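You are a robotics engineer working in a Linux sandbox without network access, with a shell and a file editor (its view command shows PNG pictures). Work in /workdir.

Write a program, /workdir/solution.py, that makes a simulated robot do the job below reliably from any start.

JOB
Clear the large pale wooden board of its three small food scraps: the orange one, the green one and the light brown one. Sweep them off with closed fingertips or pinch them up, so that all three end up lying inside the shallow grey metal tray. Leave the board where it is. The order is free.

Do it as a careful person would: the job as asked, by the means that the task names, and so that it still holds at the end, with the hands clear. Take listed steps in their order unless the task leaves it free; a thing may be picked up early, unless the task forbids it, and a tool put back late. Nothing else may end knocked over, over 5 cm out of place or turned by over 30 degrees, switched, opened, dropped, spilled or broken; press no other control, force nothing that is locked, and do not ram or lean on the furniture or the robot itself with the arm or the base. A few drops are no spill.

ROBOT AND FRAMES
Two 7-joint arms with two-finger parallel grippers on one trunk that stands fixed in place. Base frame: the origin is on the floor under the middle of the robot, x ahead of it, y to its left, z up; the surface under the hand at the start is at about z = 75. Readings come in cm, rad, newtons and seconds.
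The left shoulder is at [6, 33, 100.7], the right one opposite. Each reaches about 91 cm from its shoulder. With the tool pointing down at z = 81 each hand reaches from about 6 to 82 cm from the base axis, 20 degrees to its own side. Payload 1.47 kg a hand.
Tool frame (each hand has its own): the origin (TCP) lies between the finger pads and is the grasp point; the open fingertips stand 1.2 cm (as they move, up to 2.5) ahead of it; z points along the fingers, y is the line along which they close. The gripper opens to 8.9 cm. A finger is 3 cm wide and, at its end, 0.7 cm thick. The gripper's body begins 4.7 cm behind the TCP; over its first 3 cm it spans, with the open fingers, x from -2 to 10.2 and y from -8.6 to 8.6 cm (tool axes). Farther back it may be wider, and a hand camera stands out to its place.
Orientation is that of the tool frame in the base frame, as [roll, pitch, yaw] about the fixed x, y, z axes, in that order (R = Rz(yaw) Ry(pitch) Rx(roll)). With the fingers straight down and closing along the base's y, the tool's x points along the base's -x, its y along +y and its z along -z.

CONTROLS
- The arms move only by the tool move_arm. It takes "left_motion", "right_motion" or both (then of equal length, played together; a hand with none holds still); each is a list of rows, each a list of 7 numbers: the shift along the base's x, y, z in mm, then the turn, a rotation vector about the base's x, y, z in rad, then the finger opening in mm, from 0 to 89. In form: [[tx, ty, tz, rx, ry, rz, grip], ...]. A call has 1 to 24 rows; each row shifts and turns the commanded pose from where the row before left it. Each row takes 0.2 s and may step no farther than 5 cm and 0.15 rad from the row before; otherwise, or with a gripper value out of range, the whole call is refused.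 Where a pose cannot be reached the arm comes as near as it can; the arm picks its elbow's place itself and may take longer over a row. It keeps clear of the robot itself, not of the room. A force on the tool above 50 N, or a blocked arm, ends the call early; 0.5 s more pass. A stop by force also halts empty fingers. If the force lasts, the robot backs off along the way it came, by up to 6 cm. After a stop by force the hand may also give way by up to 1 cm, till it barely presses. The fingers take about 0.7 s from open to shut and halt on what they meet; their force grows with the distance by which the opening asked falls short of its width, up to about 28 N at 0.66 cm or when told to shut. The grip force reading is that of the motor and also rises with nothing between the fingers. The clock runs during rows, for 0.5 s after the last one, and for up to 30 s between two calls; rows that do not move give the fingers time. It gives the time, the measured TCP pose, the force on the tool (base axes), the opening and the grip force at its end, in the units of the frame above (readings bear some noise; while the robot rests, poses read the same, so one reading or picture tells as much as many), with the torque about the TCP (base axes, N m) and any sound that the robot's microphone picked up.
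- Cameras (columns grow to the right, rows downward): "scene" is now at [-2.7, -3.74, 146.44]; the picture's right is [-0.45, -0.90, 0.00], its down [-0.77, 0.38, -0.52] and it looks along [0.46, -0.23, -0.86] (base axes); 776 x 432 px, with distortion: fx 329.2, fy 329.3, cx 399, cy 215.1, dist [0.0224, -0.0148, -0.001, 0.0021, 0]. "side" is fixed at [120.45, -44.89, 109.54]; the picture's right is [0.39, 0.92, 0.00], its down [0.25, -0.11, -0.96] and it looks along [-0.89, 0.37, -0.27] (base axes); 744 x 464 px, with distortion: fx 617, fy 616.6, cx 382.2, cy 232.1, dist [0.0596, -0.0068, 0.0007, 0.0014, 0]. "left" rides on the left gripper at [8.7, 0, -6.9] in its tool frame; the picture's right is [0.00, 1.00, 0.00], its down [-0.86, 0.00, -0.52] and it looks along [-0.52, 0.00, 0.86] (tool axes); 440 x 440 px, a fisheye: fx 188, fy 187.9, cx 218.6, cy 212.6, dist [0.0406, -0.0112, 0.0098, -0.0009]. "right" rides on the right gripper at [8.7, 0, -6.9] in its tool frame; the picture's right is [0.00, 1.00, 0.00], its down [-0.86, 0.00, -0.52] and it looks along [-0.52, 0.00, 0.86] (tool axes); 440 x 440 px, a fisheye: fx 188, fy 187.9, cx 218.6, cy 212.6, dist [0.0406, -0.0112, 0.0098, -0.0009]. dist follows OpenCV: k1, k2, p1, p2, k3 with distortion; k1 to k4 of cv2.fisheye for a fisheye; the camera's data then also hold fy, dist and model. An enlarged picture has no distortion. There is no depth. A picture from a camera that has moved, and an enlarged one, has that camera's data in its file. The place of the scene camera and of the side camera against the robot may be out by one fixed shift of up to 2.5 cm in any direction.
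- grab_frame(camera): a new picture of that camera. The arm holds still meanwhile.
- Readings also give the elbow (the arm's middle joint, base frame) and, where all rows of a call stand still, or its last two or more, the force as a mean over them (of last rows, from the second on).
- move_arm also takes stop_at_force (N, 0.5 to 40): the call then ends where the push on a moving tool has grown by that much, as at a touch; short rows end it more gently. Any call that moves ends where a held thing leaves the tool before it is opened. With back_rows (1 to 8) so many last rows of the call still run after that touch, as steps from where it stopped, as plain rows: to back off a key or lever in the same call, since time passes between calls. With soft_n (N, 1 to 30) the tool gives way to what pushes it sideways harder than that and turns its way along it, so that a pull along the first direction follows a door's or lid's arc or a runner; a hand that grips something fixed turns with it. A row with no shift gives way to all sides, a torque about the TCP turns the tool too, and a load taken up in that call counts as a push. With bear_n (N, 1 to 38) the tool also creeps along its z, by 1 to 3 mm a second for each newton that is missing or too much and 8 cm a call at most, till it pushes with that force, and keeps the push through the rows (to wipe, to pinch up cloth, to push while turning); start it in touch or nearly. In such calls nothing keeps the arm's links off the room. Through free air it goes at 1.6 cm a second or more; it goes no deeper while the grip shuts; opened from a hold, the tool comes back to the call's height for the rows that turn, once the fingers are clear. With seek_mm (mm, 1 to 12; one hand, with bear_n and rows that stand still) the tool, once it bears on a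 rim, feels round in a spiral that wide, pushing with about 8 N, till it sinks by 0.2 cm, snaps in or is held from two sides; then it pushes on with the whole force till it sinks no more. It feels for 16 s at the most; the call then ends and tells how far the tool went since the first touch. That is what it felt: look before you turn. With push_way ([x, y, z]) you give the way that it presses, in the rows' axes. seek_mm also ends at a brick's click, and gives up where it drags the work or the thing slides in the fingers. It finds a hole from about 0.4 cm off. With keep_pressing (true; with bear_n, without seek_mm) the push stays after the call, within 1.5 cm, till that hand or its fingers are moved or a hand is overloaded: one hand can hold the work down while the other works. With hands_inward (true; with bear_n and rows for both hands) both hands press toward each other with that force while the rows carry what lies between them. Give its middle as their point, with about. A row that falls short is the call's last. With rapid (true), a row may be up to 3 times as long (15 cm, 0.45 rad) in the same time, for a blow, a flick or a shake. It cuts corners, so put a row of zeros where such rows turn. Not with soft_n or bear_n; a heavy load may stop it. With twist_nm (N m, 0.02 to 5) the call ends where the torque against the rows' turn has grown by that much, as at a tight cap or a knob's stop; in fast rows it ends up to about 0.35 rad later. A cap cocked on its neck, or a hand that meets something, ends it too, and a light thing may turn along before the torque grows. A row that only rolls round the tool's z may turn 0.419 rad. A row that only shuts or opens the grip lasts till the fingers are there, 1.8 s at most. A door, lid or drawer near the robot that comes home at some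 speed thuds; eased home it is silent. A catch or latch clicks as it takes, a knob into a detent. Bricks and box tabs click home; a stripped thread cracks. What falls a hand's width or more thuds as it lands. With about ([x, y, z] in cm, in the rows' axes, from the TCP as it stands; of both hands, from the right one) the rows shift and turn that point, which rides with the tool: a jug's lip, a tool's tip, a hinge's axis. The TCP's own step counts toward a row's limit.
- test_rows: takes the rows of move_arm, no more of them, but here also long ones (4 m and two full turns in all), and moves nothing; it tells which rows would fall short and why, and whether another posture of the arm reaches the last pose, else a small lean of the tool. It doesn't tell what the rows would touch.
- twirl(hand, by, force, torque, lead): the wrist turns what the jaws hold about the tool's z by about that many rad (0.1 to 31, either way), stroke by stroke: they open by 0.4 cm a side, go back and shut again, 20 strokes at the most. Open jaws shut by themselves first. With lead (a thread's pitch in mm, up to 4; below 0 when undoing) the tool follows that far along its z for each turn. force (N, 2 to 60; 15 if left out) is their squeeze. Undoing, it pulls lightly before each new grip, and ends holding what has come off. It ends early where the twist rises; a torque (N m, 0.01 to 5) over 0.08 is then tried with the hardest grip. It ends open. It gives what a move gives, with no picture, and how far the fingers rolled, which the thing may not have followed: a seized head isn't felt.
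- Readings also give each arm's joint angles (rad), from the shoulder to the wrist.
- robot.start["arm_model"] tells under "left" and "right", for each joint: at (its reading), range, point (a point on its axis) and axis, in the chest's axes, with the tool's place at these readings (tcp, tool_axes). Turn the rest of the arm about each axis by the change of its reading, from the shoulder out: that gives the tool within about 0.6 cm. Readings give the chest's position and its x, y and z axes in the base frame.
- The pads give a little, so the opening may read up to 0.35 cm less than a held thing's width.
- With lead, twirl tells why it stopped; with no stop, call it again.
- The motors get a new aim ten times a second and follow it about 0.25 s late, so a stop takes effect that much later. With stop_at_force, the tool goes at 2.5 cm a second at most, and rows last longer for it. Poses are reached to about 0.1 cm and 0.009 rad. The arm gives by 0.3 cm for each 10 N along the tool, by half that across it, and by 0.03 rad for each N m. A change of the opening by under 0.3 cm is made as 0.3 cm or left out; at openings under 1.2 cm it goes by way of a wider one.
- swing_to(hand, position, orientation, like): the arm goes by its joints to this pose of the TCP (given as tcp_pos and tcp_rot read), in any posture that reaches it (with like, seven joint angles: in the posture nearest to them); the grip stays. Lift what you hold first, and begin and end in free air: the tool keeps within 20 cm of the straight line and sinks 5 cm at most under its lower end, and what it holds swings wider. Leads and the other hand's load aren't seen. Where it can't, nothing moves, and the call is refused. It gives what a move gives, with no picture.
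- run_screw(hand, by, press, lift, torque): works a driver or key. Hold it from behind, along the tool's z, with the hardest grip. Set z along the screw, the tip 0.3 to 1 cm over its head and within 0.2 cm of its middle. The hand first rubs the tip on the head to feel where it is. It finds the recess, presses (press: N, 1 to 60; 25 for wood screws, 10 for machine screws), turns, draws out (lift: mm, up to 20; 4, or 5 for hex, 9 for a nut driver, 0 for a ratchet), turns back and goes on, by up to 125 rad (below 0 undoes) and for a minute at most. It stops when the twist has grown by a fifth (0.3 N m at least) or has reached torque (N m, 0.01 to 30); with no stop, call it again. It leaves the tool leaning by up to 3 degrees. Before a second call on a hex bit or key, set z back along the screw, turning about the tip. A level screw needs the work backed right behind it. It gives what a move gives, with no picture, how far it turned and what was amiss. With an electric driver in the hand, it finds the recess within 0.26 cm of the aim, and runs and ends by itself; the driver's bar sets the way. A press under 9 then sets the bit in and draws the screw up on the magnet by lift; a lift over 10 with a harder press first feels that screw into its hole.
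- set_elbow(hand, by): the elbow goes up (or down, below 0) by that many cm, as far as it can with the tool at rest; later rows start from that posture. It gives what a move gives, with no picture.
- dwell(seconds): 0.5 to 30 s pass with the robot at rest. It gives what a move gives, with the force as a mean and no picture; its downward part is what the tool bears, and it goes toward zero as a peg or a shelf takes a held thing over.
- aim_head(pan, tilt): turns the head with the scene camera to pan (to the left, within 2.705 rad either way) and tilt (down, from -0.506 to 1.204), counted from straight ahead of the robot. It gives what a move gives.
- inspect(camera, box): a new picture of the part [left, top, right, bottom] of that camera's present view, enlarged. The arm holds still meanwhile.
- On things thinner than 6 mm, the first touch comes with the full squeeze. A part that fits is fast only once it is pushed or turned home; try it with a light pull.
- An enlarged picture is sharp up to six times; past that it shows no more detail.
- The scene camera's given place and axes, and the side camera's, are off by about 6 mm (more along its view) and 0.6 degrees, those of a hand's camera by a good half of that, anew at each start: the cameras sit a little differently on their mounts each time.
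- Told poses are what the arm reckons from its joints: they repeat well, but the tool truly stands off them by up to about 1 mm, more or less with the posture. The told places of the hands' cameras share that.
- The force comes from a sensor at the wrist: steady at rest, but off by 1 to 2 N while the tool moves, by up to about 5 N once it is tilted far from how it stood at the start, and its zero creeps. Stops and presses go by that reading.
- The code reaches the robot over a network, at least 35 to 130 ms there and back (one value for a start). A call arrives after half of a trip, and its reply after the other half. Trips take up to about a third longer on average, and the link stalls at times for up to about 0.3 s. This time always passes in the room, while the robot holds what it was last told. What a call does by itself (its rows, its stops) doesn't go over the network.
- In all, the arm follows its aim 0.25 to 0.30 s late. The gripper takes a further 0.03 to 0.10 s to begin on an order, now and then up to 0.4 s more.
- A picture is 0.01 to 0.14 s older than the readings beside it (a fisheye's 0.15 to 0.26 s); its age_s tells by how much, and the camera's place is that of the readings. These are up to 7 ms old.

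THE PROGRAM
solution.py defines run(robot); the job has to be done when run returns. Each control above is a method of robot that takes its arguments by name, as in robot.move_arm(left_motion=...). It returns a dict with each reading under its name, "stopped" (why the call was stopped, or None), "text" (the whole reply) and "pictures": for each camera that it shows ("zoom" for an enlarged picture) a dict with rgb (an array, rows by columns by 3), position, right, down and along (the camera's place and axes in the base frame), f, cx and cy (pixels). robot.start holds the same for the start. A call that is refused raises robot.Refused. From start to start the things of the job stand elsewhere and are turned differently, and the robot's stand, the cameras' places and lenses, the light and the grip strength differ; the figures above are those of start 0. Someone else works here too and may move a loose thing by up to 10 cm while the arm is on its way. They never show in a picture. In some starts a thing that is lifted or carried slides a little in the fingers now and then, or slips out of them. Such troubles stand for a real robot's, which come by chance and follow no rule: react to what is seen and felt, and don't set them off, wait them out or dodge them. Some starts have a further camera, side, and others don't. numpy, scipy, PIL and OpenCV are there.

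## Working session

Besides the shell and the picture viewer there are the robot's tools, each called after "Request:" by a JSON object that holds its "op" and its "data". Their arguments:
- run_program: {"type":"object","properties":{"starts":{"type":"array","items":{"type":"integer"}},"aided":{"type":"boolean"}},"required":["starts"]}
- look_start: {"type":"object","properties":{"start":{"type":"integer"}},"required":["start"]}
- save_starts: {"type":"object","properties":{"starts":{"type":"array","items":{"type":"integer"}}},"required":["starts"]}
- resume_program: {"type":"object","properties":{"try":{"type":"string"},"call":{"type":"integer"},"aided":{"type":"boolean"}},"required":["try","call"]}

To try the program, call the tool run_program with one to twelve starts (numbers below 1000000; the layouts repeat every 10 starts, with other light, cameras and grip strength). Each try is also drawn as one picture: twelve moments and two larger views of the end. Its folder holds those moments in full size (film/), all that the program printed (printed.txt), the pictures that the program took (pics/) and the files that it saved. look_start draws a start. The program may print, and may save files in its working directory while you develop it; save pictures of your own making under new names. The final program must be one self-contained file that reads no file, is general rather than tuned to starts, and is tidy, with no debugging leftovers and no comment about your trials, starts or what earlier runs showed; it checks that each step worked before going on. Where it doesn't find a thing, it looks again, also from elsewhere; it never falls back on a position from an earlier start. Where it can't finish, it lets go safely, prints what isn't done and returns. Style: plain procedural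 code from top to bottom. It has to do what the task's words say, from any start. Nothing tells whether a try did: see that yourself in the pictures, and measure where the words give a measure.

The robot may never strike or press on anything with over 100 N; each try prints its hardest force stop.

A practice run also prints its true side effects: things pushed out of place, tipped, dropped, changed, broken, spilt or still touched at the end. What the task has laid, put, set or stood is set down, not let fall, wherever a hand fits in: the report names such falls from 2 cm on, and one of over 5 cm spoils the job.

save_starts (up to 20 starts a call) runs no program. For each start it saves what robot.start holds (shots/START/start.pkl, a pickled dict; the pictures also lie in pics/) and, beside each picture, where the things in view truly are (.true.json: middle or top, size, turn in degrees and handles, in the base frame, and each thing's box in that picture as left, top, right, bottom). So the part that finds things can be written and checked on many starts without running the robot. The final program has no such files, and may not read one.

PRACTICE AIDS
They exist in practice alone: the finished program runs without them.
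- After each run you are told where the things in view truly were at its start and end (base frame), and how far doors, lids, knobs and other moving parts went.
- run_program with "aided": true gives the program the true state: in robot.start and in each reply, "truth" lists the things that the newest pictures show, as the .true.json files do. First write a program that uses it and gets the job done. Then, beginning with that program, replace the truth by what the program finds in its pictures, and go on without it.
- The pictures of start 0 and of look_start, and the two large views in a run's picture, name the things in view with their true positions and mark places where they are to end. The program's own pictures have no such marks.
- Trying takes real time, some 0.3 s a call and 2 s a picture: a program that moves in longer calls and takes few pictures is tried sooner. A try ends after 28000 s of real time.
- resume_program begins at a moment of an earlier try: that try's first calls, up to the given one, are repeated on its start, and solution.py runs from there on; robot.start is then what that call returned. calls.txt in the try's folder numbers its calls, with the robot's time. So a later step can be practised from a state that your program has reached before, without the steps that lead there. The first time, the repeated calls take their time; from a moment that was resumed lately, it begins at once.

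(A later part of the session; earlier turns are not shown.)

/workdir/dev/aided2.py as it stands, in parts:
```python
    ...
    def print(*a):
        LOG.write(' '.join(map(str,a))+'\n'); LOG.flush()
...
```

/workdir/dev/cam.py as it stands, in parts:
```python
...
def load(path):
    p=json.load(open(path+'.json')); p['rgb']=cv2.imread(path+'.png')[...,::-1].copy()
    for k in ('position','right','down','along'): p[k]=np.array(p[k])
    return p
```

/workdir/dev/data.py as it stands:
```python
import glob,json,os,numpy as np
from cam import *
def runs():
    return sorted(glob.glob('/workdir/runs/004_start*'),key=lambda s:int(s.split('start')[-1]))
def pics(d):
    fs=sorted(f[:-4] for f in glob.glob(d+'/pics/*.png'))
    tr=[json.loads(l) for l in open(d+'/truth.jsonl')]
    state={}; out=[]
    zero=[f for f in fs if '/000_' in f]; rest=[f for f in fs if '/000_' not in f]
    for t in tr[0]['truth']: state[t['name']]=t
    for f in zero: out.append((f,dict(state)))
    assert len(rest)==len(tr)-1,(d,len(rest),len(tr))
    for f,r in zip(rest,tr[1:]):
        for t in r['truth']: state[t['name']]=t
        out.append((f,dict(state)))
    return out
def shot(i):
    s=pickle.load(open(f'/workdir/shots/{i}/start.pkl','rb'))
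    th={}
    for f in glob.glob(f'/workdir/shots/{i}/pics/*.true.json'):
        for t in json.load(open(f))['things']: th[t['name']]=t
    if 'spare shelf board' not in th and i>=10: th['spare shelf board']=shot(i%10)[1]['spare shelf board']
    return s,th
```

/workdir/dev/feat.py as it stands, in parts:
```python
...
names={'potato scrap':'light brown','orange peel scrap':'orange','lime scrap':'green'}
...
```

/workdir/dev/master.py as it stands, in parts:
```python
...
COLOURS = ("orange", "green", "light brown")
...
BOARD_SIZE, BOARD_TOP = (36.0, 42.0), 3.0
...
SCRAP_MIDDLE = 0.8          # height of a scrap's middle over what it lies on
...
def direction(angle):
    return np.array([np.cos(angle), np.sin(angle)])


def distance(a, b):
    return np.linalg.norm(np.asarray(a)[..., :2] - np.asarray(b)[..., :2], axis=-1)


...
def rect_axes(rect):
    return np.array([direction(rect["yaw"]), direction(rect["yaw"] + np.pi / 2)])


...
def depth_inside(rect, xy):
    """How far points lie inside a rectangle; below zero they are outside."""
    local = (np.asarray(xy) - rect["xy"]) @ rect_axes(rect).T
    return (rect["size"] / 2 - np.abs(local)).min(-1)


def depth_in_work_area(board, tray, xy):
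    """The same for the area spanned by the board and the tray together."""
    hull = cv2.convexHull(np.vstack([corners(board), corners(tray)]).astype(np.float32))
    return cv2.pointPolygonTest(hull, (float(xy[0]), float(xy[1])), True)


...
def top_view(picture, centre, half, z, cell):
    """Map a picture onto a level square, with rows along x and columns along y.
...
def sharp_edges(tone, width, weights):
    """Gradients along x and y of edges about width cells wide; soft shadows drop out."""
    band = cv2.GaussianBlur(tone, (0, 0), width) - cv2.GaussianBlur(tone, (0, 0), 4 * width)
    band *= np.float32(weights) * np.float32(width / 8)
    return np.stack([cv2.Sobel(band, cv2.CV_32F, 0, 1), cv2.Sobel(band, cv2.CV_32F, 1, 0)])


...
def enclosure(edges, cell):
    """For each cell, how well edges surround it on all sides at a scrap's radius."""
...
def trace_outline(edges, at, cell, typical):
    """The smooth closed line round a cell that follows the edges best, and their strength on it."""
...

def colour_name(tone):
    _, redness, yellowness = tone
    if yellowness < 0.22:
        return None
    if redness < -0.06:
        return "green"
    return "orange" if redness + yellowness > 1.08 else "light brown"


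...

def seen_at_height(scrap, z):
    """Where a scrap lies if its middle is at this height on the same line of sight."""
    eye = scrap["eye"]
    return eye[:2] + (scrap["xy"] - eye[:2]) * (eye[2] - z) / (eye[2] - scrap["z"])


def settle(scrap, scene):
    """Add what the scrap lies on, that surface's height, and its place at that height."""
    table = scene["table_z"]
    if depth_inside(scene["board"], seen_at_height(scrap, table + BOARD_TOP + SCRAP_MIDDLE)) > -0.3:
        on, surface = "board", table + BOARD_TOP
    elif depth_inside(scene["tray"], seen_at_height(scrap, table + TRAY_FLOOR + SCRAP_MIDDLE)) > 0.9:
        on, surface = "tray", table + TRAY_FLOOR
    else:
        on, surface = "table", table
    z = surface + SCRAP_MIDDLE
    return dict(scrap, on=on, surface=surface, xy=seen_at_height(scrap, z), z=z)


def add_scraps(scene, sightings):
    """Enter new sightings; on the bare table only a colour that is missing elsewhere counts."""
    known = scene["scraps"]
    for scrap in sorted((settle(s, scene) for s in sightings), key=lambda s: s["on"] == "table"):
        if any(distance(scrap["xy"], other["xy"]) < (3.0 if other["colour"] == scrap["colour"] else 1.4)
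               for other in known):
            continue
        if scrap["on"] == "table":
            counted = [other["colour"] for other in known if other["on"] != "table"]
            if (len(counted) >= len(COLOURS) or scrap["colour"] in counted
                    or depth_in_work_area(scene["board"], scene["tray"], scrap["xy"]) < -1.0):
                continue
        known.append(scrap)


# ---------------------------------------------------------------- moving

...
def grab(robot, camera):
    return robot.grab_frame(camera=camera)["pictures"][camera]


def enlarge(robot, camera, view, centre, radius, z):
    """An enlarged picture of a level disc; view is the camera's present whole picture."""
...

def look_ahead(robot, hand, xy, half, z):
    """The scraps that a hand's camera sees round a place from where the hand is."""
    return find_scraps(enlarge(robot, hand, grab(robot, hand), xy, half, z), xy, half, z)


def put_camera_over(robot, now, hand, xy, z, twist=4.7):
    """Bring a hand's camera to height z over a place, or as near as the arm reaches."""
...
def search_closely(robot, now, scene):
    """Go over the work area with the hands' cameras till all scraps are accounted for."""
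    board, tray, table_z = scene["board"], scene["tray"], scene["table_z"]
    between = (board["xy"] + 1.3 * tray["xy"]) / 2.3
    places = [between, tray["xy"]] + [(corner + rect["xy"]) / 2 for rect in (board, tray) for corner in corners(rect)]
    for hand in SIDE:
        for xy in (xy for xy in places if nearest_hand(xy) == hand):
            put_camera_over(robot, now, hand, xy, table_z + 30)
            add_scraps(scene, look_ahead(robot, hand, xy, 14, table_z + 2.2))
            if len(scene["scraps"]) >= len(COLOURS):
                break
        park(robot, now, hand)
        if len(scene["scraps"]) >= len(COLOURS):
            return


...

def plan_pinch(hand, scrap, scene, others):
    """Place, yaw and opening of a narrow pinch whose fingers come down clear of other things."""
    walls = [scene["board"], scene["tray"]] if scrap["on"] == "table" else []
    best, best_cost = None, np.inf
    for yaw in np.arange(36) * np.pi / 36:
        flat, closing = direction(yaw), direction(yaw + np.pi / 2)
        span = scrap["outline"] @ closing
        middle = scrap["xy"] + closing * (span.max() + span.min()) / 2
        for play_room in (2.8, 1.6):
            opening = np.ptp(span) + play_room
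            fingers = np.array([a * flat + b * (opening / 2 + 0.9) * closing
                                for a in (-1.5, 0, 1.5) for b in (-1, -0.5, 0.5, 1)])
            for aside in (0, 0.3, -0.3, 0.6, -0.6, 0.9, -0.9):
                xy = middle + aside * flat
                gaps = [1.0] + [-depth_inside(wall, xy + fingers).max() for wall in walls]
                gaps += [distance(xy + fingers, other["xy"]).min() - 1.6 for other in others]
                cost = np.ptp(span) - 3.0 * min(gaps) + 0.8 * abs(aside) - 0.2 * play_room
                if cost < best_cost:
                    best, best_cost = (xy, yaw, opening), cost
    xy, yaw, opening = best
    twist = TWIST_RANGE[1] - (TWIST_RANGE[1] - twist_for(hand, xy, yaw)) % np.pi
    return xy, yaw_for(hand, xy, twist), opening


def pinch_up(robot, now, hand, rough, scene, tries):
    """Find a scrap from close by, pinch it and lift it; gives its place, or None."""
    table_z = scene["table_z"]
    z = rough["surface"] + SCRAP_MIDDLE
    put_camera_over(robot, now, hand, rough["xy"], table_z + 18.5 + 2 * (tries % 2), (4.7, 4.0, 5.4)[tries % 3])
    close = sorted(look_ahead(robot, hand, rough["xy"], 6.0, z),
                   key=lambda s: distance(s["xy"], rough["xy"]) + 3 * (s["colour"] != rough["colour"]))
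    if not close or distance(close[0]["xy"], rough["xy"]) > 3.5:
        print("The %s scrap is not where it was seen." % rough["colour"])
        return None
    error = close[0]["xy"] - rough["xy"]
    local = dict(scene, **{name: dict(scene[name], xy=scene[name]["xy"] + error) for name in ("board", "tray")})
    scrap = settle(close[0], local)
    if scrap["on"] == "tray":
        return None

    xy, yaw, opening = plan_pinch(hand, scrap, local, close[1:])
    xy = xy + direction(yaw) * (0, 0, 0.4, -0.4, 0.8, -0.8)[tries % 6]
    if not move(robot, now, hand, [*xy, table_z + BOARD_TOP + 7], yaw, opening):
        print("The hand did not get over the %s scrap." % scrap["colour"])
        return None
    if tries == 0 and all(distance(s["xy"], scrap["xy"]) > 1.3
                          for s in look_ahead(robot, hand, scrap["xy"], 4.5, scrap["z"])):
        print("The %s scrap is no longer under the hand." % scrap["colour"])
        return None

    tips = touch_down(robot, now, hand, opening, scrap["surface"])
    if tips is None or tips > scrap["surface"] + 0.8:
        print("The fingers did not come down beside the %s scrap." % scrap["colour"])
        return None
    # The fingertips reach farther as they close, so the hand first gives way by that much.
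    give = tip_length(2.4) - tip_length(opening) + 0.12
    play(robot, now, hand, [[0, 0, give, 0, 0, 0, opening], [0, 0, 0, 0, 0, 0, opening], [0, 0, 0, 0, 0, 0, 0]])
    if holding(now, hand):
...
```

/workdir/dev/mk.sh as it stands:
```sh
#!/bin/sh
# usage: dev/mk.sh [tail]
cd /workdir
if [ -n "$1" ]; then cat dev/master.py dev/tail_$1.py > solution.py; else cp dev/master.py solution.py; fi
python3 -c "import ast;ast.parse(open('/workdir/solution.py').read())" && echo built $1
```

View /workdir/pics/a.png

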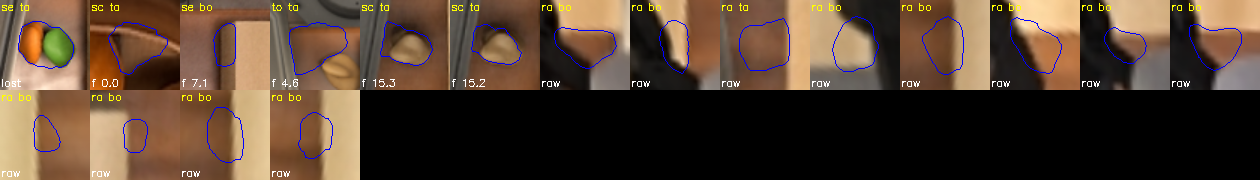

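```bash
cd /workdir; python3 - <<'E'
s=open('dev/master.py').read()
old=s[s.index('def colour_name('):s.index('def seen_at_height(')]
new='''def closed_all_round(strength):
    """Whether an outline has no two weak ends facing each other, as a piece of a stripe has."""
    ends = ndimage.uniform_filter1d(strength + np.roll(strength, len(strength) // 2), 3, mode="wrap") / 2
    return ends.min() > max(0.028, 0.45 * np.median(strength))


def scrap_colour(inside, around):
    """The kind of scrap that has these tones inside and round it, or None."""
    brightness, redness, yellowness = np.median(inside, 0)
    contrast = np.percentile(distance(around[:, 1:], (redness, yellowness)), 25)
    mottling = np.percentile(distance(inside[:, 1:], (redness, yellowness)), 75)
    if yellowness < 0.27:
        return None
    if redness < -0.06 and contrast > 0.3:
        return "green"
    if redness + yellowness > 1.08 and contrast > 0.35:
        return "orange"
    if brightness > 4.35 and redness < 0.4 and contrast > 0.07 and mottling < max(0.15, 0.6 * contrast):
        return "light brown"
    return None


def find_scraps(picture, centre, half, z):
    """Small coloured lumps with a closed outline on a level square, the clearest first."""
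    cell = 0.05 if half < 8 else 0.1
    tone, origin, seen, pixel = top_view(picture, centre, half, z, cell)
    edges = sharp_edges(tone, max(0.08, 0.7 * pixel) / cell, [0.7, 2, 2.5])
    score = enclosure(edges, cell)
    peaks = (score == ndimage.maximum_filter(score, int(1.6 / cell))) & (score > 0.025)
    peaks &= ndimage.minimum_filter(seen, int(2.4 / cell), mode="constant")
    scraps = []
    for peak in sorted(map(tuple, np.argwhere(peaks)), key=lambda p: -score[p])[:300]:
        at = np.array(peak)
        for _ in range(2):
            outline, strength = trace_outline(edges, at, cell, score[peak])
            moments = cv2.moments(outline)
            at = np.array([moments["m10"], moments["m01"]]) / moments["m00"]
        spokes = outline - at
        inside, around = [tone[tuple(np.clip(np.round(at + part), 0, len(tone) - 1).astype(int).T)] for part in (
            np.vstack([0.3 * spokes, 0.5 * spokes, 0.7 * spokes]),
            spokes * (1 + 0.6 / cell / np.linalg.norm(spokes, axis=1, keepdims=True)))]
        widths = np.ptp(cell * outline @ direction(np.arange(36) * np.pi / 36), axis=0)
        scrap = {"xy": origin + cell * at, "z": z, "outline": cell * spokes,
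                 "colour": scrap_colour(inside, around), "eye": np.asarray(picture["position"])}
        if (scrap["colour"] and 1.2 < widths.min() < 3.2 and 2.1 < widths.max() < 4.4 and closed_all_round(strength)
                and all(distance(scrap["xy"], other["xy"]) > 1.4 for other in scraps)):
            scraps.append(scrap)
    return scraps


def fit_near_edge(picture, board, z, xy):
    """The board, shifted so that its side next to a place lies where the picture's brightness drops."""
    local = rect_axes(board) @ (xy - board["xy"])
    side = np.argmin(board["size"] / 2 - np.abs(local))
    outward = rect_axes(board)[side] * np.sign(local[side])
    tone, origin, seen, _ = top_view(picture, xy, 5.0, z, 0.1)
    places = origin + 0.1 * np.argwhere(seen)
    beyond = (places - board["xy"]) @ outward - board["size"][side] / 2
    bands = np.arange(-20, 21)
    profile = ndimage.median(tone[seen][:, 0], np.round(beyond / 0.1).astype(int) + 100, bands + 100)
    drop = [np.min(profile[k - 5:k]) - np.min(profile[k:k + 3]) for k in range(5, len(bands) - 3)]
    return dict(board, xy=board["xy"] + outward * 0.1 * bands[5 + np.argmax(drop)])


'''
s=s.replace(old,new)
old=s[s.index('def add_scraps('):s.index('# ---------------------------------------------------------------- moving')]
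new='''def plainly_seen(scrap, scene):
    """Whether a scrap lies where no edge or other thing can be mistaken for one."""
    return scrap["on"] == "tray" or depth_inside(scene["board"], scrap["xy"]) > 2.5


def add_scraps(scene, sightings):
    """Enter new sightings; by an edge or on the table only a colour that is missing elsewhere counts."""
    known = scene["scraps"]
    for scrap in sorted((settle(s, scene) for s in sightings), key=lambda s: not plainly_seen(s, scene)):
        if any(distance(scrap["xy"], other["xy"]) < (3.0 if other["colour"] == scrap["colour"] else 1.4)
               for other in known):
            continue
        counted = [other["colour"] for other in known if plainly_seen(other, scene)]
        if plainly_seen(scrap, scene) or (len(counted) < len(COLOURS) and scrap["colour"] not in counted and
                                          depth_in_work_area(scene["board"], scene["tray"], scrap["xy"]) > -1.0):
            known.append(scrap)


'''
s=s.replace(old,new)
open('dev/master.py','w').write(s)
E
cat > dev/ev4.py <<'E'
from feat import *
st=collections.Counter()
for d in sorted(glob.glob('/workdir/runs/00[89]_start*')+glob.glob('/workdir/runs/010_start*')):
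    L=pickle.load(open(d+'/log.pkl','rb'))
    if isinstance(L,dict): truth,sc,L=L['truth'],L['scene'],L['log']
    else: truth,sc=L[-1]['truth'],L[1]['scene']
    sc=dict(sc,scraps=[])
    add_scraps(sc,sum((find_scraps(e['picture'],e['centre'],e['half'],e['z']) for e in L[:2]),[]))
    out=d[-3:]
    for g in sc['scraps']:
        n=[n for n in names if names[n]==g['colour']][0]
        out+=' %s/%s/%.1f(z%.0f)'%(g['colour'][:3],g['on'][:2],distance(g['xy'],truth[n]['centre']),truth[n]['centre'][2])
    B=dict(xy=np.array(shot(int(d[-1]))[1]['spare shelf board']['centre'][:2]),yaw=0.,size=np.array(BOARD_SIZE))
    for e in L:
        if e['half']==6:
            Fs=find_scraps(e['picture'],e['centre'],e['half'],e['z'])
            n=min(names,key=lambda n:distance(e['centre'],truth[n]['centre'])); t=np.array(truth[n]['centre'])
            Fs=[f for f in Fs if distance(f['xy'],t)<1.2]
            if not Fs: out+=' |miss '+n[:3]; continue
            if abs(depth_inside(B,t[:2]))<3:
                r=[]
                for sh in (-1,0,1):
                    b=fit_near_edge(e['picture'],dict(B,xy=B['xy']+[0,sh]),78,Fs[0]['xy']); r.append(depth_inside(b,Fs[0]['xy']))
                out+=' |%s true %.1f fit %s'%(n[:3],depth_inside(B,t[:2]),np.round(r,1))
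    print(out)
E
python3 dev/ev4.py
```

```text
201 ora/bo/1.6(z79) gre/bo/1.6(z79) lig/bo/1.2(z79)
203 ora/bo/2.0(z79) gre/bo/1.8(z79) lig/bo/1.6(z79)
205 ora/bo/1.6(z79) gre/bo/1.5(z79) lig/bo/1.1(z79)
200 ora/bo/1.4(z79) gre/bo/1.4(z79) lig/bo/1.1(z79)
202 ora/bo/2.1(z79) gre/bo/1.9(z79) lig/bo/1.6(z79)
204 ora/bo/2.5(z79) gre/bo/2.4(z79) lig/bo/2.0(z79)
206 ora/bo/2.6(z79) gre/bo/2.6(z79) lig/bo/2.0(z79)
207 ora/bo/1.2(z79) gre/bo/0.8(z79) lig/bo/0.8(z79)
208 ora/bo/0.8(z79) gre/bo/0.6(z79) lig/bo/0.4(z79)
209 ora/bo/2.2(z79) gre/bo/2.0(z79) lig/bo/1.7(z79)
211 ora/tr/1.0(z76) gre/ta/0.9(z76) lig/bo/1.3(z79) |pot true 1.3 fit [1.1 1.1 1.1]
213 ora/ta/1.5(z76) lig/ta/1.0(z76) gre/ta/1.3(z76) |miss lim
214 ora/ta/0.6(z76) gre/ta/0.8(z76) lig/ta/0.8(z76) |pot true -1.6 fit [-1.2 -1.2 -1.2] |ora true -0.9 fit [-1. -1. -1.] |lim true -1.6 fit [-1.4 -1.4 -1.4]
215 ora/tr/0.9(z76) gre/ta/1.0(z76) lig/ta/0.7(z76)
217 gre/bo/1.3(z79) ora/ta/1.0(z76) lig/ta/1.1(z76) |ora true -1.8 fit [-1.8 -1.8 -1.8] |lim true 1.7 fit [1.5 1.5 1.5]
218 gre/tr/0.9(z76) ora/ta/1.0(z76) |miss pot |ora true -1.8 fit [-1.5 -1.5 -1.5]
219 gre/ta/1.3(z76) ora/ta/1.2(z76) lig/ta/1.1(z76) |pot true -2.2 fit [-2. -2. -2.] |lim true -2.3 fit [-2.2 -2.2 -2.2]
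220 gre/tr/1.7(z76) ora/bo/1.9(z79) lig/ta/2.2(z76) |pot true -2.9 fit [-2.7 -2.7 -2.7] |ora true 1.4 fit [1.2 1.2 1.2]
```

```bash
cd /workdir; python3 - <<'E'
s=open('dev/master.py').read()
def rep(a,b):
    global s
    assert s.count(a)==1,(s.count(a),a)
    s=s.replace(a,b)
rep('''    z = surface + SCRAP_MIDDLE
    return dict(scrap, on=on, surface=surface, xy=seen_at_height(scrap, z), z=z)
''','''    z = surface + SCRAP_MIDDLE
    outline = scrap["outline"] * (scrap["eye"][2] - z) / (scrap["eye"][2] - scrap["z"])
    return dict(scrap, on=on, surface=surface, xy=seen_at_height(scrap, z), z=z, outline=outline)
''')
rep('''def look_ahead(robot, hand, xy, half, z):
    """The scraps that a hand's camera sees round a place from where the hand is."""
    return find_scraps(enlarge(robot, hand, grab(robot, hand), xy, half, z), xy, half, z)
''','''def look_at(robot, hand, xy, radius, z):
    """A hand camera's enlarged picture of a place, and the scraps in it."""
    picture = enlarge(robot, hand, grab(robot, hand), xy, radius, z)
    return picture, find_scraps(picture, xy, radius, z)
''')
rep('''add_scraps(scene, look_ahead(robot, hand, xy, 14, table_z + 2.2))''','''add_scraps(scene, look_at(robot, hand, xy, 14, table_z + 2.2)[1])''')
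a=s.index('def pinch_up('); b=s.index('    xy, yaw, opening = plan_pinch(hand, scrap, local')
s=s[:a]+'''def look_from_above(robot, now, hand, rough, scene, tries):
    """Find a scrap again from close by; gives it and its surroundings as seen there, or None twice."""
    table_z = scene["table_z"]
    put_camera_over(robot, now, hand, rough["xy"], table_z + 19.5 + 2 * (tries % 2), (4.7, 4.0, 5.4)[tries % 3])
    picture, close = look_at(robot, hand, rough["xy"], 6.5, rough["z"])
    close.sort(key=lambda s: distance(s["xy"], rough["xy"]) + 3 * (s["colour"] != rough["colour"]))
    if not close or distance(close[0]["xy"], rough["xy"]) > 4.2:
        return None, None
    board, tray = [dict(scene[name], xy=scene[name]["xy"] + close[0]["xy"] - rough["xy"]) for name in ("board", "tray")]
    if abs(depth_inside(board, close[0]["xy"])) < 3.0:
        board = fit_near_edge(picture, board, table_z + BOARD_TOP, close[0]["xy"])
    local = dict(scene, board=board, tray=tray, scraps=close[1:])
    return settle(close[0], local), local


def pinch_up(robot, now, hand, rough, scene, tries):
    """Pinch a scrap and lift it; gives where it lay, or None."""
    table_z = scene["table_z"]
    scrap, local = look_from_above(robot, now, hand, rough, scene, tries)
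    if scrap is None or scrap["on"] == "tray":
        print("The %s scrap is not where it was seen." % rough["colour"])
        return None

'''+s[b:]
rep('plan_pinch(hand, scrap, local, close[1:])','plan_pinch(hand, scrap, local)')
rep('def plan_pinch(hand, scrap, scene, others):','def plan_pinch(hand, scrap, scene):')
rep('''other["xy"]).min() - 1.6 for other in others]''','''other["xy"]).min() - 1.6 for other in scene["scraps"]]''')
rep('''    if tries == 0 and all(distance(s["xy"], scrap["xy"]) > 1.3
                          for s in look_ahead(robot, hand, scrap["xy"], 4.5, scrap["z"])):
        print("The %s scrap is no longer under the hand." % scrap["colour"])
        return None
''','''    if tries == 0 and scrap["on"] == "board":
        _, below = look_at(robot, hand, scrap["xy"], 4.5, scrap["z"])
        if all(distance(s["xy"], scrap["xy"]) > 1.3 for s in below):
            print("The %s scrap is no longer under the hand." % scrap["colour"])
            return None
''')
open('dev/master.py','w').write(s)
E
dev/mk.sh; grep -n look_ahead solution.py
```

```text
built
```

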